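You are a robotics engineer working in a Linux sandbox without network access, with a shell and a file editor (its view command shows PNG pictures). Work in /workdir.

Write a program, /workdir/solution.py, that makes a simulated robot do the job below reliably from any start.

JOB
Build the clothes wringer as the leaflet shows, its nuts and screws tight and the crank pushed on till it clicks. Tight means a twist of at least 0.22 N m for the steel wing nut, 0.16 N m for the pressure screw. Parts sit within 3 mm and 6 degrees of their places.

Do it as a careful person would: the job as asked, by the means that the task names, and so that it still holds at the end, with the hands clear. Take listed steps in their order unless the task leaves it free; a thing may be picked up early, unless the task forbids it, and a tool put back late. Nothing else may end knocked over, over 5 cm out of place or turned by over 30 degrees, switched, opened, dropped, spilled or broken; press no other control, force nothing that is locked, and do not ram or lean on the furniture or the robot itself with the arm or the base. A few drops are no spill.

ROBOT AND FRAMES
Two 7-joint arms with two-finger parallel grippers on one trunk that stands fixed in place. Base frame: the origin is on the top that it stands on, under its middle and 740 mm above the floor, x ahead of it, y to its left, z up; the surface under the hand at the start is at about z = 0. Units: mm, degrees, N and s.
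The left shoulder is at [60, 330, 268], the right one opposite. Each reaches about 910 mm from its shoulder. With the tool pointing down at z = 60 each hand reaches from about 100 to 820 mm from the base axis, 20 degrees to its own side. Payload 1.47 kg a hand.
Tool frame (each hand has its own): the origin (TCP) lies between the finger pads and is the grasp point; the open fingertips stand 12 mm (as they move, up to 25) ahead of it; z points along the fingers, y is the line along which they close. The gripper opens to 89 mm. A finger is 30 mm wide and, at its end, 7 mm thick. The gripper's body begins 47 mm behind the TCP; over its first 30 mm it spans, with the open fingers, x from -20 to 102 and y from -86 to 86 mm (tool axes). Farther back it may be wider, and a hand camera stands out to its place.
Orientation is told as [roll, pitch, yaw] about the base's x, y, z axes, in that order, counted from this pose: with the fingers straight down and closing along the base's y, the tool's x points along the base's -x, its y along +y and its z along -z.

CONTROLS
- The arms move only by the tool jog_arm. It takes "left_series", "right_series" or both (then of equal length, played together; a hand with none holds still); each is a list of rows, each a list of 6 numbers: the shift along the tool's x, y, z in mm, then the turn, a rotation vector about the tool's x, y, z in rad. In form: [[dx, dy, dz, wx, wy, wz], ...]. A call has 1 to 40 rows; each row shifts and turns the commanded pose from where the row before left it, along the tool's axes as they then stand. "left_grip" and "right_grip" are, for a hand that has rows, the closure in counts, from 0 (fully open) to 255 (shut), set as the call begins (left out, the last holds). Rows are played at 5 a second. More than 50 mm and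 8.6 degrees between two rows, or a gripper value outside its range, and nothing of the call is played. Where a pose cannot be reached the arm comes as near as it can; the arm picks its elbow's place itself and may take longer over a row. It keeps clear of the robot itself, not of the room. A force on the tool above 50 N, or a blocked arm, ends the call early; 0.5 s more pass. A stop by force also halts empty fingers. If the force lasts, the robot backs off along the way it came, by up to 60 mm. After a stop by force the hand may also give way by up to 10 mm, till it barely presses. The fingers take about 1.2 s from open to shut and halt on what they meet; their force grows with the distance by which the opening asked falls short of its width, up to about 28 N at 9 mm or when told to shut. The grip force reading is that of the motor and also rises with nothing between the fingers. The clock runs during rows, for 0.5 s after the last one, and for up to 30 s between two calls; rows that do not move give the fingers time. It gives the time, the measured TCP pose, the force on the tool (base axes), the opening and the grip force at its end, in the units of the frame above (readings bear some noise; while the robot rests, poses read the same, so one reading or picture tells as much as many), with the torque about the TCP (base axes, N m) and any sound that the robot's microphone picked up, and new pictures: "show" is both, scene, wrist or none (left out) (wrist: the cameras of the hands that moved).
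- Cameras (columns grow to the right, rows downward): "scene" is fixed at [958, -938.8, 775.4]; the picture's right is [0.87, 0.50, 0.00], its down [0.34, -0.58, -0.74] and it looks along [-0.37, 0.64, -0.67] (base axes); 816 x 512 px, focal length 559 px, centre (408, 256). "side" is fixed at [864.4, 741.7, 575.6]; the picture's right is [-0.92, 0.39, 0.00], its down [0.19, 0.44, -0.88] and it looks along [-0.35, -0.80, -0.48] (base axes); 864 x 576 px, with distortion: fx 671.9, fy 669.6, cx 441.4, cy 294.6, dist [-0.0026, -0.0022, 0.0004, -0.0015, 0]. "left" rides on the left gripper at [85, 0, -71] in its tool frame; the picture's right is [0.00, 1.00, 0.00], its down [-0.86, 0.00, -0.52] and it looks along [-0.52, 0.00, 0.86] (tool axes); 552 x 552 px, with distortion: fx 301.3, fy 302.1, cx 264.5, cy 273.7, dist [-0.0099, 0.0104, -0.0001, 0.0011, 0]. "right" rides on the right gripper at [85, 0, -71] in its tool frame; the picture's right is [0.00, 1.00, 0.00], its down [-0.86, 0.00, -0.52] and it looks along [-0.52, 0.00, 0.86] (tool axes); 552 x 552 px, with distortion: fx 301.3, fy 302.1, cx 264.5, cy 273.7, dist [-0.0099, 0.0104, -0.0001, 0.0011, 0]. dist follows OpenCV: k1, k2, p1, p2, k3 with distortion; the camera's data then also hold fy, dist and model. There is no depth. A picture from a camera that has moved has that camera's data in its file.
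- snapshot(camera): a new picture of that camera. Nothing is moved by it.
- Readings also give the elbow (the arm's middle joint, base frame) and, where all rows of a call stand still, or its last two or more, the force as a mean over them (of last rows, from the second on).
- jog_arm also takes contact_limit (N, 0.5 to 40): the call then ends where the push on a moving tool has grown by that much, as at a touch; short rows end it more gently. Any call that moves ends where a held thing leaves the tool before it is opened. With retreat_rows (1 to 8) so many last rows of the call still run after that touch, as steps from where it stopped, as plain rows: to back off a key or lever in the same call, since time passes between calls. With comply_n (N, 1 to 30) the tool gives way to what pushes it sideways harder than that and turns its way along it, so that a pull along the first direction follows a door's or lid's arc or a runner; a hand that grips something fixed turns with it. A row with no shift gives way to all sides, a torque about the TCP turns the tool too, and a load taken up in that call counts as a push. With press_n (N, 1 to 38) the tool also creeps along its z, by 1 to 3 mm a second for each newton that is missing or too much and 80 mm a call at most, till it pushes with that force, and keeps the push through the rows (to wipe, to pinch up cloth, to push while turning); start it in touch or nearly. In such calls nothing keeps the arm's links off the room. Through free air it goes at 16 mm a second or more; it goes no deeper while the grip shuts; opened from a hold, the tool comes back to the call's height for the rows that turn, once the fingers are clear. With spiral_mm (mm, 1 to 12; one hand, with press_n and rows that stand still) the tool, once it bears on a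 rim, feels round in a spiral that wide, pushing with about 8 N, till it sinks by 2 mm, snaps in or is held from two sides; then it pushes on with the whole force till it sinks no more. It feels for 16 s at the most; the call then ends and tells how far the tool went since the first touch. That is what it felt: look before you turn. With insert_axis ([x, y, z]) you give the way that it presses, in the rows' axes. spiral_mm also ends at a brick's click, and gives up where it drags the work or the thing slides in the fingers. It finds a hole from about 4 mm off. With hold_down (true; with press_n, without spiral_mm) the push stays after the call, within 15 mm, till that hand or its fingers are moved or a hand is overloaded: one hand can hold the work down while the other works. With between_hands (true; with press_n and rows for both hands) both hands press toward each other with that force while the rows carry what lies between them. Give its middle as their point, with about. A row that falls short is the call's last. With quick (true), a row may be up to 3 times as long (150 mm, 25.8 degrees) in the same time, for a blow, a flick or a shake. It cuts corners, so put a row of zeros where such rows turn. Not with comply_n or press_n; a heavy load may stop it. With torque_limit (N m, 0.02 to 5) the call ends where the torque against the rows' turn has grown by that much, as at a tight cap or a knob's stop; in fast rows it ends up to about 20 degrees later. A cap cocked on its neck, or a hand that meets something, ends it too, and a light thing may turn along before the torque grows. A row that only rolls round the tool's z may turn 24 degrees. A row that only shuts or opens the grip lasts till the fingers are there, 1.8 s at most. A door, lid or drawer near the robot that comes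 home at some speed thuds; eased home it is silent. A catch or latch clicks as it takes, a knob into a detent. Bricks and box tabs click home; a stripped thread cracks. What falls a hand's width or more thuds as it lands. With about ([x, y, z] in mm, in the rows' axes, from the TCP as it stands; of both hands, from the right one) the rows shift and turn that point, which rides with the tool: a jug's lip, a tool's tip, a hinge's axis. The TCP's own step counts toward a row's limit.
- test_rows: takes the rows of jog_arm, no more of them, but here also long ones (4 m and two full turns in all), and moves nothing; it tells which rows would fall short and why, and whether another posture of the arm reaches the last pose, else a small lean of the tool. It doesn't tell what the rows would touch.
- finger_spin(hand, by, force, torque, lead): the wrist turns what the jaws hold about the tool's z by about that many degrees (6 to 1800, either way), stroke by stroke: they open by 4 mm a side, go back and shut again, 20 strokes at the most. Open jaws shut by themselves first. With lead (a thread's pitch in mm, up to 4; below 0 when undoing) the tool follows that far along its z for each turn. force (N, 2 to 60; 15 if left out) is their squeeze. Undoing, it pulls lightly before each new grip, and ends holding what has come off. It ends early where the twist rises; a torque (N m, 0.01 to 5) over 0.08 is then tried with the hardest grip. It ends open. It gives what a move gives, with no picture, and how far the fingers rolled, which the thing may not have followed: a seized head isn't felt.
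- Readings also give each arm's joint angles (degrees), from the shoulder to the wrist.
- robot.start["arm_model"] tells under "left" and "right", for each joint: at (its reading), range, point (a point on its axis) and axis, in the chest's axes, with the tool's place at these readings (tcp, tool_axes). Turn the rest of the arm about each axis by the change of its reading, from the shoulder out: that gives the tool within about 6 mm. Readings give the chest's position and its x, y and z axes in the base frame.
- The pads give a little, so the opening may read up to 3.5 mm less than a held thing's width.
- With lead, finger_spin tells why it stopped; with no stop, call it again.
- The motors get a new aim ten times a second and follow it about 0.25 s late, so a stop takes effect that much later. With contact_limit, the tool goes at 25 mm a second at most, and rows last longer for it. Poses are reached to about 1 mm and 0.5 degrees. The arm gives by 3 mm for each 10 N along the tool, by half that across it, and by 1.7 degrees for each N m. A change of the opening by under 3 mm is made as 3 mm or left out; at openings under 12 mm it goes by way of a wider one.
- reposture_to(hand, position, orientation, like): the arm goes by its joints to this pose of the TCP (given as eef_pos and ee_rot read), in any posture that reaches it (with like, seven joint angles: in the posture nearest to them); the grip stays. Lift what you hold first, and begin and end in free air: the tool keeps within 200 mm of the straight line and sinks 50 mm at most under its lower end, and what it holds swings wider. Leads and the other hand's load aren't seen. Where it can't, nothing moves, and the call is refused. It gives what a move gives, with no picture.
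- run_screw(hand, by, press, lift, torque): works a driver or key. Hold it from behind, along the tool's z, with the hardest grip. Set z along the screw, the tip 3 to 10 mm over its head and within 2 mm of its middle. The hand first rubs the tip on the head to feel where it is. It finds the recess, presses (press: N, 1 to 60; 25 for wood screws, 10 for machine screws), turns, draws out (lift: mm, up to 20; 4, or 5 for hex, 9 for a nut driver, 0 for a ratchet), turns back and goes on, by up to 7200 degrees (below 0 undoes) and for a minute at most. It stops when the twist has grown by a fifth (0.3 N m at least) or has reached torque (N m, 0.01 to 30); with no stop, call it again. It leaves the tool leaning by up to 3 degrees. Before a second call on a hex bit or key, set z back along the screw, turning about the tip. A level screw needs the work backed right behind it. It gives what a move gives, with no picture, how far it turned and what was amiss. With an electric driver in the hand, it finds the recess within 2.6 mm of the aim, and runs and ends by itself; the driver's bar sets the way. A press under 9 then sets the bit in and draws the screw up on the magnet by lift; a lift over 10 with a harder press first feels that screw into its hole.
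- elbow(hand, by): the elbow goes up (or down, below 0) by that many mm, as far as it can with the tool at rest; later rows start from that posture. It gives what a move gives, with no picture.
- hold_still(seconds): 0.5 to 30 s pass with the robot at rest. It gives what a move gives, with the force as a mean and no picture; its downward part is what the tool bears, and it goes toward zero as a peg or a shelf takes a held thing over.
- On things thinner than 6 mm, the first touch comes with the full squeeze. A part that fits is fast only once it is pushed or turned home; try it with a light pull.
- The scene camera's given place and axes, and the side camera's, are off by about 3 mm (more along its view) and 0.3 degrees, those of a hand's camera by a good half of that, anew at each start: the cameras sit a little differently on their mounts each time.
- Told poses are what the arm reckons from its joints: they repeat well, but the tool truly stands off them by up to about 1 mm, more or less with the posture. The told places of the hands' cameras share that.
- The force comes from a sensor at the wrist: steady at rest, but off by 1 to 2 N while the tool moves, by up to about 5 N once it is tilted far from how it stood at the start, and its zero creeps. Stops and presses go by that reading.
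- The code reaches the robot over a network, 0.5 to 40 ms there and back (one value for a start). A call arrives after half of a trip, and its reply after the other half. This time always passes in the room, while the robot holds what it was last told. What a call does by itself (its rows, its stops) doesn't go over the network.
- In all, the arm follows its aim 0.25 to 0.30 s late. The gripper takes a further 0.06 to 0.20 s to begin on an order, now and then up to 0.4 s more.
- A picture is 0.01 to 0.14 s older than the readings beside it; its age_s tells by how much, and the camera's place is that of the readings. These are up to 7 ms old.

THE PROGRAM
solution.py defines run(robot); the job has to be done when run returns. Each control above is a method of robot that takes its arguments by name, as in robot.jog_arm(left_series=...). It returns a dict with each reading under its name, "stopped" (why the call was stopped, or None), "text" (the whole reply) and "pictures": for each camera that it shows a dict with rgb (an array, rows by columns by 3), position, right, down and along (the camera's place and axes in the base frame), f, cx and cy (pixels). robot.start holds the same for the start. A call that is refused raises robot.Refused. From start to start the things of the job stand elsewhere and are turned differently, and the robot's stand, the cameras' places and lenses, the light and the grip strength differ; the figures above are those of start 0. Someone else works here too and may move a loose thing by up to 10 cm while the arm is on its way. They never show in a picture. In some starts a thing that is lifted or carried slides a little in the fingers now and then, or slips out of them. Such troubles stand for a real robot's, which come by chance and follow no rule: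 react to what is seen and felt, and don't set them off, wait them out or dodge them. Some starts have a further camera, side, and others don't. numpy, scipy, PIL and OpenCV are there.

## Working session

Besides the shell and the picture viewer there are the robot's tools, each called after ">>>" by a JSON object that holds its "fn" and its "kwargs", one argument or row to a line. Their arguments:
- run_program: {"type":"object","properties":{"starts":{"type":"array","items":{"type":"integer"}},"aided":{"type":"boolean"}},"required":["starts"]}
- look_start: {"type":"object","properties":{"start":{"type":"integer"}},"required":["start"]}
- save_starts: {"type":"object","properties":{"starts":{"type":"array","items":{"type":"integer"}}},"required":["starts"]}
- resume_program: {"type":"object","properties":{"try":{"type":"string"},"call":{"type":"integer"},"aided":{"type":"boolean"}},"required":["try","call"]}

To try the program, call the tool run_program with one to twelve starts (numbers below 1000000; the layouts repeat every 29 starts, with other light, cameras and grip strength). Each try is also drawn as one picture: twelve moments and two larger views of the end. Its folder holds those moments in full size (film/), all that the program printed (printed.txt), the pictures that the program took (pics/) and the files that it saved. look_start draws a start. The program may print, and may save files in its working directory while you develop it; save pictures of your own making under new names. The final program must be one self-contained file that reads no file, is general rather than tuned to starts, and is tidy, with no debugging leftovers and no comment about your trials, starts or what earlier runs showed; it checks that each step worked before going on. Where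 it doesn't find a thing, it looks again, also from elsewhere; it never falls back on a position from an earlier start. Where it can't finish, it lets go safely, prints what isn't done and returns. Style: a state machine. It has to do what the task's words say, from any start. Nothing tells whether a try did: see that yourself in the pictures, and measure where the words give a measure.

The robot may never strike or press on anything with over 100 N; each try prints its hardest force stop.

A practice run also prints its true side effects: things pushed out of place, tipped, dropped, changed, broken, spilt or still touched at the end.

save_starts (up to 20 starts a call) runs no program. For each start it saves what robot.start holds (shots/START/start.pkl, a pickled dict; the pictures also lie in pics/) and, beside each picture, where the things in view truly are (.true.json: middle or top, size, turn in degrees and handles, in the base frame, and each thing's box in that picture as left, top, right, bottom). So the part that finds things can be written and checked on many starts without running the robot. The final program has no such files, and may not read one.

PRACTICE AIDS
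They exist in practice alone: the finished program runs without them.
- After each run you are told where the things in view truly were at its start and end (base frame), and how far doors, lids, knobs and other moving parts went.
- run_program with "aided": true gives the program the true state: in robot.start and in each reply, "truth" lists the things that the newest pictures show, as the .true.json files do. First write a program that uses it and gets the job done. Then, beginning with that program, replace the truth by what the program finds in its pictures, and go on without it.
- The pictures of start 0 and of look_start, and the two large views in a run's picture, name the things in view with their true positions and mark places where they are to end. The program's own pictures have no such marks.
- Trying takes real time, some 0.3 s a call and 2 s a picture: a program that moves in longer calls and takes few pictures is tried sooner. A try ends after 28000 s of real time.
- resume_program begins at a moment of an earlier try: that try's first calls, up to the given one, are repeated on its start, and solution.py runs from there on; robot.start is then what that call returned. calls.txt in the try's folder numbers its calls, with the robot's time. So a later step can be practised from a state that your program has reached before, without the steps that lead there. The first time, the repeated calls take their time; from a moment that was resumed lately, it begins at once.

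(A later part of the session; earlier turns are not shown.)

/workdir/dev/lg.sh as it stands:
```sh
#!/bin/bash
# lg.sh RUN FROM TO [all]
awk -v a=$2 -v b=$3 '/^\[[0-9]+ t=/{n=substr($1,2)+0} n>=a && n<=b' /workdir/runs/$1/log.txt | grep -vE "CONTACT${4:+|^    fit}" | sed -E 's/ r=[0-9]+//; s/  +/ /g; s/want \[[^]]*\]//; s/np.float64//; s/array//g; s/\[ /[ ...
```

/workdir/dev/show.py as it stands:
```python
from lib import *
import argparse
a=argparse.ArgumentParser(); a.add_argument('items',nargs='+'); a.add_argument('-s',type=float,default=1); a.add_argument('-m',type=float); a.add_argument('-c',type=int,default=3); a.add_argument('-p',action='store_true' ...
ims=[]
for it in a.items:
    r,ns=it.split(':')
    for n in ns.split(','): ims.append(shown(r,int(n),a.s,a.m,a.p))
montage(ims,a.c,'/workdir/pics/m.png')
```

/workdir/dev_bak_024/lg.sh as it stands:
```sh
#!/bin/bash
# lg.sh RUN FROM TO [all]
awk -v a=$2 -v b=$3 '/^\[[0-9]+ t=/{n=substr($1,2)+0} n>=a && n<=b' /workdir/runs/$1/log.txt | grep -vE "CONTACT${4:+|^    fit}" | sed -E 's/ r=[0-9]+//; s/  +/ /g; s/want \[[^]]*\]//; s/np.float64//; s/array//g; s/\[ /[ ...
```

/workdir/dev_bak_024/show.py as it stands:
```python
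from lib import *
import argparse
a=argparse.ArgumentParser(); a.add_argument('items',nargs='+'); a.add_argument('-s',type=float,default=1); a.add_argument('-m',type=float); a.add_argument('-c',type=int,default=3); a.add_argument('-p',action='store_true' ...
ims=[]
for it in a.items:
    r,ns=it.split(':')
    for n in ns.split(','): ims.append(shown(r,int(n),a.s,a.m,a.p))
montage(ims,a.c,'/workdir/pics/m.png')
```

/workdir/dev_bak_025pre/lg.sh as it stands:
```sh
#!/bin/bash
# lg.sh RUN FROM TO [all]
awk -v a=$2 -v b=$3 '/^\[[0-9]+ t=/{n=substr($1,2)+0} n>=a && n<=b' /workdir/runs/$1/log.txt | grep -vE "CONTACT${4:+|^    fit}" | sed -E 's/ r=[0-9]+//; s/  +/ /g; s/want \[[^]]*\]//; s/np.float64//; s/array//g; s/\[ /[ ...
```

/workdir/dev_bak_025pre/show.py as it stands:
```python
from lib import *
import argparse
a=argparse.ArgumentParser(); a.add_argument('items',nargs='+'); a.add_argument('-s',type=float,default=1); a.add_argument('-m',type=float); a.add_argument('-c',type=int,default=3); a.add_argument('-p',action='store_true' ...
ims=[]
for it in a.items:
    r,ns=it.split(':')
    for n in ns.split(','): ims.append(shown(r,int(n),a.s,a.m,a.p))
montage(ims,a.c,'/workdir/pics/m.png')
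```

```bash
cd /workdir/dev; ./lg.sh 026_start132 695 840 | grep -vE "^ t[0-9]+ h (9|8|1[0-9])\.|insert:|try_beside:" | cut -c1-130 | awk '/fit/{print;next} /STOP/{print;next} /^\[|Setback|#|INSPECT/{print;next} {if(n++%3==0)print}' | head -90
```

```text
[695 t=1398] choose: far feed board 
[695 t=1398] approach: far feed board ('right', ([-20. , 3.67, 15.27]), (0.0), 59.6, 0.0, True, 20)
 fit v699 board d [2.29 1.47 2.95 -0.22 0.22 -0.04] like 0.72
 fit v699 board d [-0.12 1.3 2.64 -0.68 -0.69 0.06] like 0.71
 fit v701 board d [2.29 0.38 -0.46 0.71 0.76 -0.05] like 0.94
 fit v701 board d [0.24 0.12 -0.98 0.22 0.5 0.01] like 0.93
 fit v701 board d [-0.65 -0.3 0.37 -0.12 0.15 -0.08] like 0.94
[701 t=1406] take: far feed board 
[704 t=1412] carry: far feed board (45.6, ([1.6 , -0.3 , -0.1 , 0.05, 0.26, -0.08]))
 fit v706 board d [0.32 -0.31 0.93 -0.11 -0.13 0.02] like 0.67
 fit v706 board d [1.14 -0.62 0.16 -4.36 0.39 0.03] like 0.75
 fit v706 frame d [0. -0.13 -0. -0. -0.01 0.09] like 0.26
 fit v708 board d [0.72 -0.03 0.29 -0.16 -0.01 -0.01] like 0.77
 fit v708 board d [0.61 -0.45 -0.9 -6.61 0.58 0.02] like 0.89
 fit v708 frame d [-0.51 0.61 -0.02 -0.02 -0. -0.04] like 0.44
 STOP t1426 h 10.7/9.5 off [-0.6 4.2 0.1]  F [-0.2 2.2 0.1] T [-0.18 -0.03 0.05] 
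 STOP t1431 h 5.6/5.6 off [-0.2 5.7 0.3]  F [-1.2 -0.4 0.9] T [-0.05 -0.27 0.09] 
 t1432 h 5.4/4.5 off [0. 4.8 0.3]  F [-0.7 -0.7 3.3] T [-0.12 -0.2 0.11] 
 STOP t1439 h 5.1/5.2 off [0.2 2.9 0.1]  F [-0.8 -0.7 1.1] T [-0.01 -0.22 0.01] 
 fit v725 board d [-0.19 0.07 -0.19 -0.14 -0.22 0.05] like 0.87
 fit v725 board d [-0.44 0.03 -0.4 -1.74 -0.16 0.05] like 0.88
 t1445 h 7.6/7.0 off [-0.6 1.7 0.1]  F [-0.7 -0.2 -0.3] T [-0.02 -0.08 0.05] 
 STOP t1446 h 4.9/5.0 off [-0.3 2.2 0.1]  F [-1.1 0. 0.8] T [-0.06 -0.16 0.06] 
 t1452 h 6.9/6.9 off [-0. 1.7 0.1]  F [-0.5 0.2 -0.1] T [-0.05 -0.04 0.04] 
 STOP t1454 h 4.8/4.9 off [-0.2 1.8 0.1]  F [-0.7 -0.7 1.] T [-0.03 -0.18 0.06] 
 t1458 h 7.5/7.9 off [-0.9 1.3 0.1]  F [-0.9 1.5 -1.4] T [-0. -0.11 0.07] 
 STOP t1461 h 5.0/5.1 off [-0.3 2. -0.1]  F [-0.4 -0.4 1.1] T [-0.05 -0.1 0.01] 
 t1464 h 7.7/9.5 off [-0.8 1.7 -0.1]  F [-1.6 0.9 -3.5] T [0.17 -0.16 -0.01] 
 fit v744 board d [-0.09 0.1 -0.12 -0.11 -0.26 0.03] like 0.89
 fit v744 board d [-0.36 0.04 -0.38 -2.34 -0.17 0.05] like 0.91
 t1467 h 6.3/7.0 off [-0.5 1.4 -0.1]  F [-0.6 -0.2 -0.4] T [-0.04 -0.05 0.05] 
 STOP t1468 h 5.1/5.2 off [-0.6 2.3 -0.1]  F [-0.6 0.6 -0.1] T [-0.1 -0.1 0.05] 
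 t1472 h 7.9/9.4 off [-1.5 1.6 -0.4]  F [-1.9 1.2 -3.9] T [0.1 -0.19 -0.] 
 t1475 h 7.6/6.9 off [-1.3 1.4 -0.1]  F [-0.9 -0.1 -0.4] T [-0.08 -0.14 0.08] 
 STOP t1477 h 5.3/5.4 off [-0.7 2.2 -0.1]  F [0.1 -0.1 1.] T [-0.02 -0.08 0.08] 
 t1482 h 7.9/8.5 off [-1.8 1.7 0.2]  F [-2.7 3. -4.] T [-0.04 -0.22 -0.01] 
 STOP t1484 h 5.5/5.6 off [-0.8 1.6 -0.8]  F [-0.2 -0.2 1.8] T [-0.01 -0.12 0.06] 
 fit v764 board d [-0.04 0.04 -0.11 -0.09 -0.08 -0.07] like 0.85
 fit v764 board d [-0.86 -0.01 -0.45 -2.45 -0.06 -0.06] like 0.87
 t1488 h 7.7/9.8 off [-1.5 0.6 -0.8]  F [-6.2 9.3 -8.2] T [-0.25 -0.45 -0.19] 
 STOP t1492 h 5.5/5.6 off [-0.9 2.1 -0.6]  F [-0.5 -0.1 1.] T [-0.01 -0.15 0.07] 
 t1493 h 5.7/4.4 off [-0.9 1.8 -0.6]  F [0.9 0.8 1.3] T [-0.05 -0.11 0.06] 
 t1499 h 7.8/7.6 off [-1.5 1.9 -0.2]  F [-1.1 0.2 -0.6] T [-0.02 -0.11 0.06] 
 STOP t1500 h 6.3/6.3 off [-1.5 1.4 -0.2]  F [0.1 -0.4 1.4] T [-0. -0.13 0.05] 
 t1504 h 7.1/10.7 off [-1.9 0.2 -0.7]  F [-5.3 9.4 -12.3] T [-0.14 -0.37 -0.08] 
 STOP t1508 h 6.0/6.1 off [-2. 2. -0.2]  F [-0.6 -0.4 1.2] T [-0.02 -0.1 0.06] 
 t1509 h 5.7/4.9 off [-1.3 1.3 -0.2]  F [0.3 0.2 2.1] T [-0.07 -0.18 0.07] 
 fit v785 board d [0.15 0.03 0.06 -0.12 -0.07 -0.05] like 0.81
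 fit v785 board d [-0.4 -0.03 -0.34 -3. 0.03 -0.04] like 0.84
 t1513 h 7.0/10.2 off [-3. 0.4 0.2]  F [-5.1 8.8 -12.1] T [-0.1 -0.31 -0.18] 
 STOP t1517 h 6.3/6.4 off [-2.3 1.8 -0.2]  F [-0.7 -0.4 0.9] T [-0.03 -0.18 0.06] 
 t1518 h 6.3/5.2 off [-2.3 1.8 -0.4]  F [0.8 0.4 2.8] T [0. -0.18 0.06] 
 t1522 h 7.5/9.5 off [-2.4 0.8 -0.6]  F [-3.6 3.4 -5.8] T [-0.03 -0.29 -0.06] 
 STOP t1524 h 5.9/6.0 off [-1.4 2. -1.2]  F [-0.4 0.2 0.8] T [-0.09 -0.28 0.06] 
 t1527 h 7.6/10.4 off [-2.3 0.9 -1.6]  F [-1.8 2.5 -6.5] T [0.12 -0.11 -0.04] 
 STOP t1532 h 5.4/5.5 off [-0.9 1.7 -0.1]  F [0. -0. 0.9] T [-0.01 -0.1 0.07] 
 t1533 h 5.5/4.3 off [-1. 1.4 -0.3]  F [1.5 0.5 2.6] T [-0.03 -0.08 0.05] 
Setback: the far feed board does not go in
[803 t=1534] recover: far feed board 
[806 t=1538] carry: far feed board (44.3, ([0.8 , -1.5 , 0.3 , 0.21, 0. , -0.15]))
 fit v810 board d [0.27 0.07 0.09 -0.09 -0.15 -0.01] like 0.83
 fit v810 board d [-0.53 -0.01 -0.37 -3.64 -0.07 -0.] like 0.86
 fit v810 frame d [0. 0. 0. 0. 0. 0.] like -1.00
Setback: the right arm was stopped: stopped in row 13 (right hand): the force on the tool changed by as much as was asked; the com
[811 t=1546] recover: far feed board 
[813 t=1549] carry: far feed board (44.3, ([1.6 , -0.8 , -0.2 , 0.12, 0.14, -0.09]))
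 fit v815 board d [0.13 -0. -0.04 -0.05 0.07 0.] like 0.85
 fit v815 board d [-0.73 -0.08 -0.52 -3.58 0.12 0.01] like 0.93
 fit v815 frame d [-0. -0.48 -0.02 0. 0. -0.01] like -1.00
 fit v817 board d [0.1 0.01 0.08 -0.1 -0.06 -0.01] like 0.82
 fit v817 board d [-0.95 -0.06 -0.39 -3.63 -0. -0.] like 0.88
 fit v817 frame d [0.48 1.04 0.05 0.01 0.01 -0.05] like 0.42
 STOP t1560 h 11.1/10.0 off [0.3 2.8 -0.1]  F [-0.6 0.9 -4.5] T [0.08 -0. -0.01] 
 STOP t1566 h 5.4/5.3 off [1. 1.4 -0.2]  F [0.2 -3.7 -3.2] T [0.31 0.04 0.02] 
 t1568 h 3.2/3.2 off [1.4 0.3 -0.]  F [2.2 -3.6 -3.2] T [0.39 0.02 0.07] 
 STOP t1570 h 2.2/2.4 off [1.5 0.2 0.]  F [0.9 -3.8 -1.6] T [0.36 0. 0.03] 
 t1573 h 2.1/-1.1 off [1.5 0.1 0.1]  F [2. -2.7 2.5] T [0.42 0. 0.08] 
[833 t=1574] let_go: far feed board 
[835 t=1578] check: far feed board 
 fit v839 board d [0.06 0.44 0.3 0.52 -0.33 -0.09] like 0.93
 fit v839 board d [0.04 0.45 0.29 0.57 -0.34 -0.1] like 0.93
 INSPECT far feed board like 1.06 [0.06 0.44 0.3 0.52 -0.33 -0.09]
[839 t=1584] choose: crank 
[839 t=1584] approach: crank ('right', ([0. , 22.7 , 21.81]), 1.1, 24.0, 0.0, True, 66)
 fit v841 crank d [-0.49 -0.57 0.75 0.22 -0.03 0.24] like 0.61
 fit v841 crank d [-0.3 -0.29 -0.27 0.64 -0.5 0.17] like 0.60
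 fit v841 crank d [0.06 0.39 0.08 0.13 -0.08 -0.04] like 0.60
 fit v843 crank d [-0.85 1.41 0.33 -0.27 -0.29 -0.22] like 0.56
 fit v843 crank d [-0.14 -0.51 0.07 0.42 -0.31 0.07] like 0.46
 fit v843 crank d [-0.05 0.61 0.05 0.14 -0.09 0.06] like 0.44
```

```bash
cd /workdir/dev; for s in 119 123; do echo == $s; ./lg.sh 026_start$s 26 135 | awk '/check: drip/{exit} /fit|STOP|^\[.*(carry|approach|recover|let_go)|Setback|#|INSPECT/{print;next} {last=$0} /try_beside/{print prev} {prev=$0}' | cut -c1-130 | head -60; done; grep -A3 -B3 "frame is no longer" ../runs/026_start121/log.txt ../runs/026_start127/log.txt | grep "frame d" | cut -c1-150
```

```text
== 119
[27 t=81] approach: drip pan ('right', ([22. , 0. , 21.58]), (0.0), 60.0, 0.0, True, 0)
 fit v29 pan d [-1.15 -1.19 -1.18 -0.17 -0.4 -1.7] like 0.60
 fit v29 pan d [-1.11 -0.62 0.47 0.51 0.18 -0.62] like 0.56
 fit v29 pan d [0.06 0.18 -0.03 0.01 -0.03 -0.31] like 0.57
 fit v31 pan d [4.09 -0.53 -1.89 -0.43 0.48 -0.73] like 0.57
 fit v31 pan d [-0.16 -0.72 -0.75 -0.73 -0.49 -0.74] like 0.57
 fit v31 pan d [0.04 0.16 -0.09 -0.01 -0.09 0.02] like 0.56
[34 t=106] carry: drip pan (50.2, ([0.4 , 0.3 , -1.1 , -0.04, 0.08, -0.01]))
 fit v36 pan d [0.09 0.09 -1.47 0. -0. 0.27] like 0.66
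 fit v36 pan d [0.24 0.09 -1.5 0.07 0.01 0.28] like 0.66
 fit v36 frame d [0.23 -0.09 0.05 0.03 -0. 0.09] like 0.50
 fit v39 pan d [0.38 0.03 0.06 0.04 0.02 0.] like 0.69
 fit v39 pan d [0.85 0.07 0.04 0.75 0.07 0.] like 0.69
 fit v39 frame d [0.66 -0.23 -0.25 0. -0.01 0.01] like -1.00
 STOP t137 h 8.0/6.0 off [0.7 -0.1 -0.3]  F [0. 0.3 0.9] T [-0.08 -0.06 0.02] 
 STOP t146 h 5.8/0.3 off [0.7 -0.2 0.1]  F [0.5 0.5 1.7] T [0.01 -0.15 0.03] 
 t151 h 6.2/0.3 off [0.7 -1. 0.3]  F [-0.2 -0. 1.8] T [0.05 -0.11 0.01] 
 STOP t158 h 5.6/5.9 off [0.7 0.5 -0.3]  F [0. -0.2 0.5] T [0.02 -0.07 -0.] 
 t159 h 5.8/4.5 off [0.5 1.1 -0.5]  F [0.2 -1. 3.5] T [0.03 -0.29 -0.08] 
 fit v71 pan d [-0.48 -0.27 -0.85 0.01 1.49 0.04] like 0.34
 fit v71 pan d [1.34 0.12 3.32 0.2 5.93 -0.3] like 0.55
Setback: the drip pan has slid in the fingers
[71 t=161] recover: drip pan 
[75 t=176] carry: drip pan (50.2, ([0.2 , 0.3 , -1.1 , -0.07, 0.03, 0.01]))
 fit v77 pan d [-0.28 -0.45 -2.01 0.04 1.82 0.07] like 0.45
 fit v77 pan d [0.37 0.08 3.17 0.11 6.02 -0.3] like 0.67
 fit v77 frame d [0.25 -0.09 0.21 0.05 0. 0.06] like 0.47
 fit v82 pan d [-0.01 0.05 0.08 -0.04 0.09 0.] like 0.65
 fit v82 pan d [-0.2 0.03 0.06 -0.55 0.09 -0.] like 0.66
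 fit v82 frame d [-1.14 -0.08 0.41 0.01 0.01 0.02] like -1.00
 STOP t202 h -0.9/-0.9 off [-0.6 0. -0.]  F [0.3 -1.2 2.4] T [0.07 0.02 0.] 
[89 t=203] let_go: drip pan 
== 123
[26 t=78] approach: drip pan ('left', ([-22. , 0. , 26.08]), (1.0), 64.0, 0.0, True, 0)
 fit v29 pan d [0.43 0.53 -1.48 -0.02 0.54 -0.64] like 0.59
 fit v29 pan d [0.85 0.13 -0.25 -0.18 0.03 0.19] like 0.57
 fit v29 pan d [-0.45 -0.3 -0.01 -0.01 -0.02 -0.11] like 0.55
 fit v31 pan d [3.37 -0.34 1.46 0.17 0.03 -0.13] like 0.51
 fit v31 pan d [-0.03 1.02 -0.72 -0.28 -0.23 -0.54] like 0.51
 fit v31 pan d [0.24 -0.26 -0.18 -0.02 -0.08 -0.01] like 0.45
[34 t=104] carry: drip pan (50.0, ([0. , -0.1 , -1.1 , 0.02, 0.02, 0.01]))
 fit v36 pan d [-0.22 0.33 -2.01 -0.01 0.04 -0.2] like 0.58
 fit v36 pan d [-1.04 0.42 -2.12 1.23 -0.04 -0.2] like 0.58
 fit v36 frame d [0.22 0.09 -0.11 -0.04 0.01 0.] like 0.46
 fit v39 pan d [-0.02 0.02 -0.07 0.02 -0.06 0.01] like 0.60
 fit v39 pan d [-0.02 0.01 -0.09 -0.09 -0.08 0.01] like 0.60
 fit v39 frame d [-0.29 -0.18 -0.11 0.01 0. -0.02] like -1.00
 STOP t119 h 164.1/164.1 off [0.1 0.7 -0.5]  F [0. 0. -0.2] T [-0.04 -0.01 -0.02] 
 STOP t123 h 162.3/161.9 off [-0.4 0.3 0.6]  F [0. -0.2 -0.1] T [-0.02 0. -0.02] 
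 STOP t135 h 12.4/12.8 off [-0.9 -0.3 -0.5]  F [0.2 -0.5 0.9] T [-0.05 0.09 0.02] 
 STOP t142 h 11.4/6.9 off [-1.7 -0.8 -0.7]  F [-0.1 0.4 2.3] T [0.06 0.19 -0.04] 
 t150 h 10.5/3.6 off [-1.6 -1.3 -1.5]  F [0.5 -0. 5.] T [0.11 0.38 0.02] 
 STOP t158 h 10.9/8.5 off [-1. 0.1 0.6]  F [0.1 0.2 1.4] T [0.05 0.08 -0.06] 
 t166 h 10.3/3.2 off [-1.1 -0.2 -0.3]  F [-2.4 -2.2 8.6] T [0.09 0.43 -0.04] 
 fit v80 pan d [-0.43 0.15 3.46 -0. 1.17 0.06] like 0.25
 fit v80 pan d [-0.15 -0.38 3.25 0.93 -9.36 -0.15] like 0.53
Setback: the drip pan has slid in the fingers
[80 t=167] recover: drip pan 
[84 t=182] carry: drip pan (50.0, ([0. , -0.1 , -1.4 , 0.05, -0.01, -0.01]))
 fit v88 pan d [-0.18 -0.03 0.78 -0.06 -0.11 0.07] like 0.27
 fit v88 pan d [0.42 0.06 5.12 0.82 -10.38 0.16] like 0.57
 fit v88 frame d [-0.07 -0.3 -0.06 -0.04 -0. -0.01] like 0.51
 fit v91 pan d [-0.05 0.09 0.1 -0.05 -0.06 -0.03] like 0.58
 fit v91 pan d [0.23 0.04 0.05 -0.6 0.01 -0.05] like 0.60
 fit v91 frame d [0.18 -0.14 0.04 0. 0. -0.01] like -1.00
 STOP t198 h 166.1/165.7 off [0.2 0.3 -0.2]  F [-0.2 -0. -0.1] T [0.03 -0.04 0.01] 
 STOP t201 h 159.7/159.7 off [0.1 -0.1 -0.2]  F [0.2 0.1 -0.3] T [-0.01 0.01 0.01] 
 STOP t209 h 26.7/26.7 off [-0.9 1.4 0.4]  F [-1.1 0.1 -0.3] T [-0.01 0.02 -0.02] 
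 STOP t213 h 10.9/11.0 off [-1.2 0.2 0.5]  F [-0.3 -0. 0.6] T [-0.03 0.05 0.01] 
 STOP t217 h 10.0/7.6 off [-1. 0.5 0.]  F [-0.6 0.1 0.5] T [0.02 -0. 0.03] 
 t223 h 10.0/4.2 off [-1. 0.1 0.6]  F [-2.6 -0.8 7.2] T [0.09 0.39 -0.08] 
 STOP t229 h 14.2/12.0 off [-1.3 0.5 -1.2]  F [-0.6 -0.7 0.8] T [-0.01 0.06 0.05] 
 STOP t236 h 9.7/8.8 off [-1.1 0.9 -0.2]  F [0.1 -0.5 1.3] T [-0.02 0.1 0.05] 
 t242 h 8.7/4.2 off [-1.1 1.3 0.2]  F [0.8 -1.1 7.1] T [-0.01 0.4 0.05] 
 fit v130 pan d [0. -0.31 0.81 0.01 -0.07 0.02] like 0.07
 fit v130 pan d [3.32 -0.62 6.36 0.15 -8.85 -0.12] like 0.61
Setback: the drip pan has slid in the fingers
[130 t=243] recover: drip pan 
[134 t=258] carry: drip pan (50.0, ([0. , -0.1 , -1.2 , 0.06, 0. , 0.]))
 fit v138 pan d [0.12 0.12 -2.5 -0.01 -0.8 -0.13] like 0.24
 fit v138 pan d [1.03 0.08 4.47 0.34 -8.68 -0.06] like 0.59
 fit v138 frame d [0.27 -0.15 0.04 -0.01 0.01 -0.07] like 0.50
 fit v141 pan d [0.17 0.11 -0.03 0.02 -0.02 -0.08] like 0.63
 fit v141 pan d [0.65 0.11 -0.04 -0.06 0.02 -0.09] like 0.63
 fit v141 frame d [0.04 -0.43 0.04 0.02 -0. -0.03] like -1.00
../runs/026_start121/log.txt-    fit v610 frame d [ 0.   -0.07  0.    0.    0.02  0.24] like 0.11
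../runs/026_start121/log.txt-    fit v639 frame d [-0.5  -0.   -0.06  0.03  0.    0.06] like 0.11
../runs/026_start127/log.txt-    fit v576 frame d [-0.   -0.31  0.02  0.01 -0.01 -0.14] like 0.08
```

```bash
cd /workdir/dev; ./lg.sh 026_start123 42 80 x | cut -c1-110 | head -48; ./lg.sh 026_start120 42 70 x | cut -c1-110 | head -30; python show.py 026_start119:71 026_start123:80 026_start120:67 -s 1.1 -c 3 -p
```

```text
[42 t=116] insert: drip pan 
 t118 h 167.8/168.0 off [-0.1 0.3 0.6]  F [-0. -0.1 0.1] T [-0.04 -0.02 0.] 
 STOP t119 h 164.1/164.1 off [0.1 0.7 -0.5]  F [0. 0. -0.2] T [-0.04 -0.01 -0.02] 
 t121 h 164.0/163.0 off [0.7 -0.2 -0.5]  F [-0.1 0. -0.] T [-0.04 -0.02 -0.01] 
 t122 h 162.5/161.9 off [-0.7 0.2 0.6]  F [-0. -0.2 -0.1] T [-0.02 -0.01 -0.01] 
 STOP t123 h 162.3/161.9 off [-0.4 0.3 0.6]  F [0. -0.2 -0.1] T [-0.02 0. -0.02] 
 t124 h 162.6/161.2 off [0.4 0.9 -0.5]  F [-2.8 -0. 1.3] T [0.01 -0.11 0.06] 
 t125 h 162.3/160.1 off [0.7 -0.8 -0.5]  F [-2.2 0.7 1.9] T [0.02 -0.25 0.08] 
 t126 h 161.7/159.0 off [0.4 -0.5 -0.9]  F [-3.2 -0.3 3.3] T [-0.01 -0.37 0.02] 
 t128 h 161.2/157.9 off [0.4 -0.6 -0.7]  F [-3. -1.1 3.8] T [-0.15 -0.43 -0.21] 
 STOP t135 h 12.4/12.8 off [-0.9 -0.3 -0.5]  F [0.2 -0.5 0.9] T [-0.05 0.09 0.02] 
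 t136 h 12.2/11.3 off [-0.8 -0.2 -0.5]  F [0.5 -0.2 2.7] T [-0.09 0.16 0.01] 
 t138 h 11.8/10.2 off [-0.9 0.1 -0.5]  F [-0.6 -0.7 4.7] T [-0.12 0.3 -0.01] 
 t139 h 11.7/9.1 off [-0.9 0.4 -0.5]  F [-2.5 -1.5 6.1] T [0.06 0.37 0.19] 
 t140 h 11.5/8.0 off [-0.9 0.5 -0.3]  F [-1.4 -0.6 7.] T [-0.14 0.4 0.06] 
 t141 h 11.3/6.9 off [-0.9 0.6 -0.3]  F [-2.9 -0.3 8.7] T [0.14 0.28 -0.09] 
 STOP t142 h 11.4/6.9 off [-1.7 -0.8 -0.7]  F [-0.1 0.4 2.3] T [0.06 0.19 -0.04] 
 t143 h 11.6/6.9 off [-1.5 -1.1 -0.9]  F [-0.8 2. 1.4] T [0.14 -0.03 -0.16] 
 t144 h 11.5/6.9 off [-1.2 -1.4 -1.3]  F [-0.5 2.3 0.6] T [0.05 0.08 -0.13] 
 t146 h 11.5/6.9 off [-1.1 -1.4 -1.7]  F [-0. 1.3 1.1] T [0. 0.1 -0.07] 
 t147 h 11.5/6.9 off [-1.1 -1.4 -1.5]  F [0.5 0.8 1.2] T [0.08 0.07 -0.06] 
 t148 h 11.2/5.8 off [-1.6 -1.4 -1.5]  F [1.1 1.1 2.8] T [-0.08 0.29 -0.04] 
 t149 h 10.9/4.7 off [-1.7 -1.3 -1.5]  F [0.7 0.1 4.8] T [0.12 0.29 0.01] 
 t150 h 10.5/3.6 off [-1.6 -1.3 -1.5]  F [0.5 -0. 5.] T [0.11 0.38 0.02] 
[65 t=150] try_beside: drip pan 
 t152 h 19.2/15.0 off [-1.6 -1.6 -1.5]  F [-0. -0.1 -0.1] T [-0.06 -0.02 -0.02] 
 t153 h 18.3/14.9 off [-0.8 -0.6 -0.3]  F [-3.2 -0.5 0.5] T [-0.04 -0.05 -0.03] 
 t154 h 17.7/13.7 off [-0.9 0.1 -0.5]  F [-2.8 -0.7 0.6] T [-0.02 -0.06 -0.02] 
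 t155 h 17.5/12.5 off [-0.9 -0.4 0.3]  F [-2.6 -0.2 0.7] T [-0.06 -0.07 -0.07] 
[69 t=155] insert: drip pan 
 t157 h 13.3/8.5 off [-1. 0.1 0.3]  F [-0.4 1.1 0.3] T [0.05 -0.04 -0.09] 
 STOP t158 h 10.9/8.5 off [-1. 0.1 0.6]  F [0.1 0.2 1.4] T [0.05 0.08 -0.06] 
 t159 h 10.9/8.5 off [-1.1 0.2 0.6]  F [0.4 0.2 1.3] T [0.03 0.06 -0.05] 
 t160 h 11.1/8.5 off [-1.7 0. 0.3]  F [0.7 1.1 1.2] T [0.06 -0. -0.11] 
 t162 h 10.9/7.6 off [-1.7 -0.2 0.1]  F [-0.4 2.1 1.3] T [0.1 0.1 -0.18] 
 t163 h 10.5/6.5 off [-1. -0.3 -0.1]  F [-1.6 -0.4 3.8] T [0.07 0.39 0.] 
 t164 h 10.5/5.4 off [-1. -0.3 -0.1]  F [-3.7 -1.8 6.3] T [0.03 0.34 -0.02] 
 t165 h 10.5/4.3 off [-1. -0.3 -0.1]  F [-1.7 -1.7 7.] T [-0.01 0.44 0.07] 
 t166 h 10.3/3.2 off [-1.1 -0.2 -0.3]  F [-2.4 -2.2 8.6] T [0.09 0.43 -0.04] 
[78 t=166] try_beside: drip pan 
 t167 h 17.6/14.8 off [-1.5 -0.5 -0.3]  F [-0.1 -0.2 0.2] T [-0. -0.03 -0.01] 
Setback: the drip pan has slid in the fingers
[80 t=167] recover: drip pan 
[42 t=119] insert: drip pan 
 t122 h 168.6/168.0 off [-0.7 0.3 -0.6]  F [1. -0.3 1.4] T [0.02 0.14 0.03] 
 STOP t129 h 19.3/19.2 off [0.3 0.5 -0.4]  F [2.1 0.2 0.2] T [0.04 0.02 -0.01] 
 t130 h 18.5/18.2 off [0.1 -0.1 -0.4]  F [2.5 0.1 0.7] T [0. 0.09 0.02] 
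 t132 h 17.1/17.1 off [0.3 -0.1 0.4]  F [1.2 0.1 0.3] T [0.01 0.02 -0.05] 
 STOP t133 h 16.8/16.8 off [0.6 0.4 0.6]  F [1. -0.7 -0.2] T [0.05 -0. 0.01] 
 t134 h 15.0/15.7 off [0.6 0.3 0.6]  F [-0.1 -0.1 -0.3] T [-0.01 -0.07 -0.] 
 STOP t135 h 14.6/14.5 off [0.5 0.3 -0.6]  F [0.8 -1. 1.] T [0.05 -0.1 0.03] 
 t136 h 14.2/13.5 off [0.8 0.5 -0.4]  F [2.4 -0.4 2.8] T [0.04 -0.16 -0.01] 
 t137 h 14.1/12.4 off [0.8 0.4 -0.4]  F [1.6 0.5 4.4] T [-0.06 -0.25 -0.01] 
 t139 h 13.6/11.3 off [0.9 0.4 -0.2]  F [1.6 -0.2 6.3] T [-0.16 -0.42 0.01] 
 t140 h 13.4/10.2 off [0.7 0.4 -0.2]  F [0.6 0.9 6.1] T [-0.1 -0.38 -0.] 
 t141 h 12.1/8.2 off [0.8 0.4 -0.2]  F [0.8 0.5 7.9] T [-0.21 -0.37 -0.02] 
 t142 h 11.6/8.2 off [0.9 0.2 -0.2]  F [0.9 0.6 7.2] T [-0.19 -0.41 -0.] 
[55 t=142] try_beside: drip pan 
 t144 h 15.8/16.1 off [1.2 -1.4 -0.]  F [-0.3 0.4 0.7] T [0.04 -0.11 0.03] 
 t145 h 15.7/16.0 off [0.8 -1.1 -0.]  F [2.3 0.1 1.6] T [0.04 -0.12 0.] 
 t146 h 14.3/14.8 off [1. -0.5 0.6]  F [2.2 -0.1 0.7] T [0.03 -0.01 -0.07] 
 t147 h 13.2/13.6 off [1.2 0. 1.]  F [2.2 -1. 0.8] T [0.08 0.01 0.] 
[59 t=147] insert: drip pan 
 STOP t148 h 11.3/11.6 off [1. 0.8 -0.]  F [0.4 -0.3 -0.1] T [-0.02 -0.06 0.01] 
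 t150 h 10.7/10.2 off [1. 1.4 -0.2]  F [0. -0.4 1.6] T [-0. -0.12 0.03] 
 t151 h 10.4/9.1 off [1.6 0.7 -0.2]  F [-1. 0.3 3.4] T [-0.06 -0.24 0.07] 
 t152 h 10.1/8.0 off [1.6 0.4 0.2]  F [-0.6 1.1 5.] T [-0.07 -0.39 0.09] 
 STOP t154 h 5.0/5.4 off [1.8 0.1 -0.2]  F [0.2 0. 0.5] T [-0.01 -0.06 -0.] 
 t155 h 5.0/3.9 off [1.3 0.5 -0.2]  F [-0.4 -0.4 3.1] T [0.05 -0.25 -0.03] 
[65 t=155] try_beside: drip pan 
 t157 h 9.3/9.5 off [1.5 -0.3 -0.]  F [-0.3 0.2 -0.1] T [-0.04 -0.03 -0.] 
Setback: the drip pan has slid in the fingers
[67 t=157] recover: drip pan 
```

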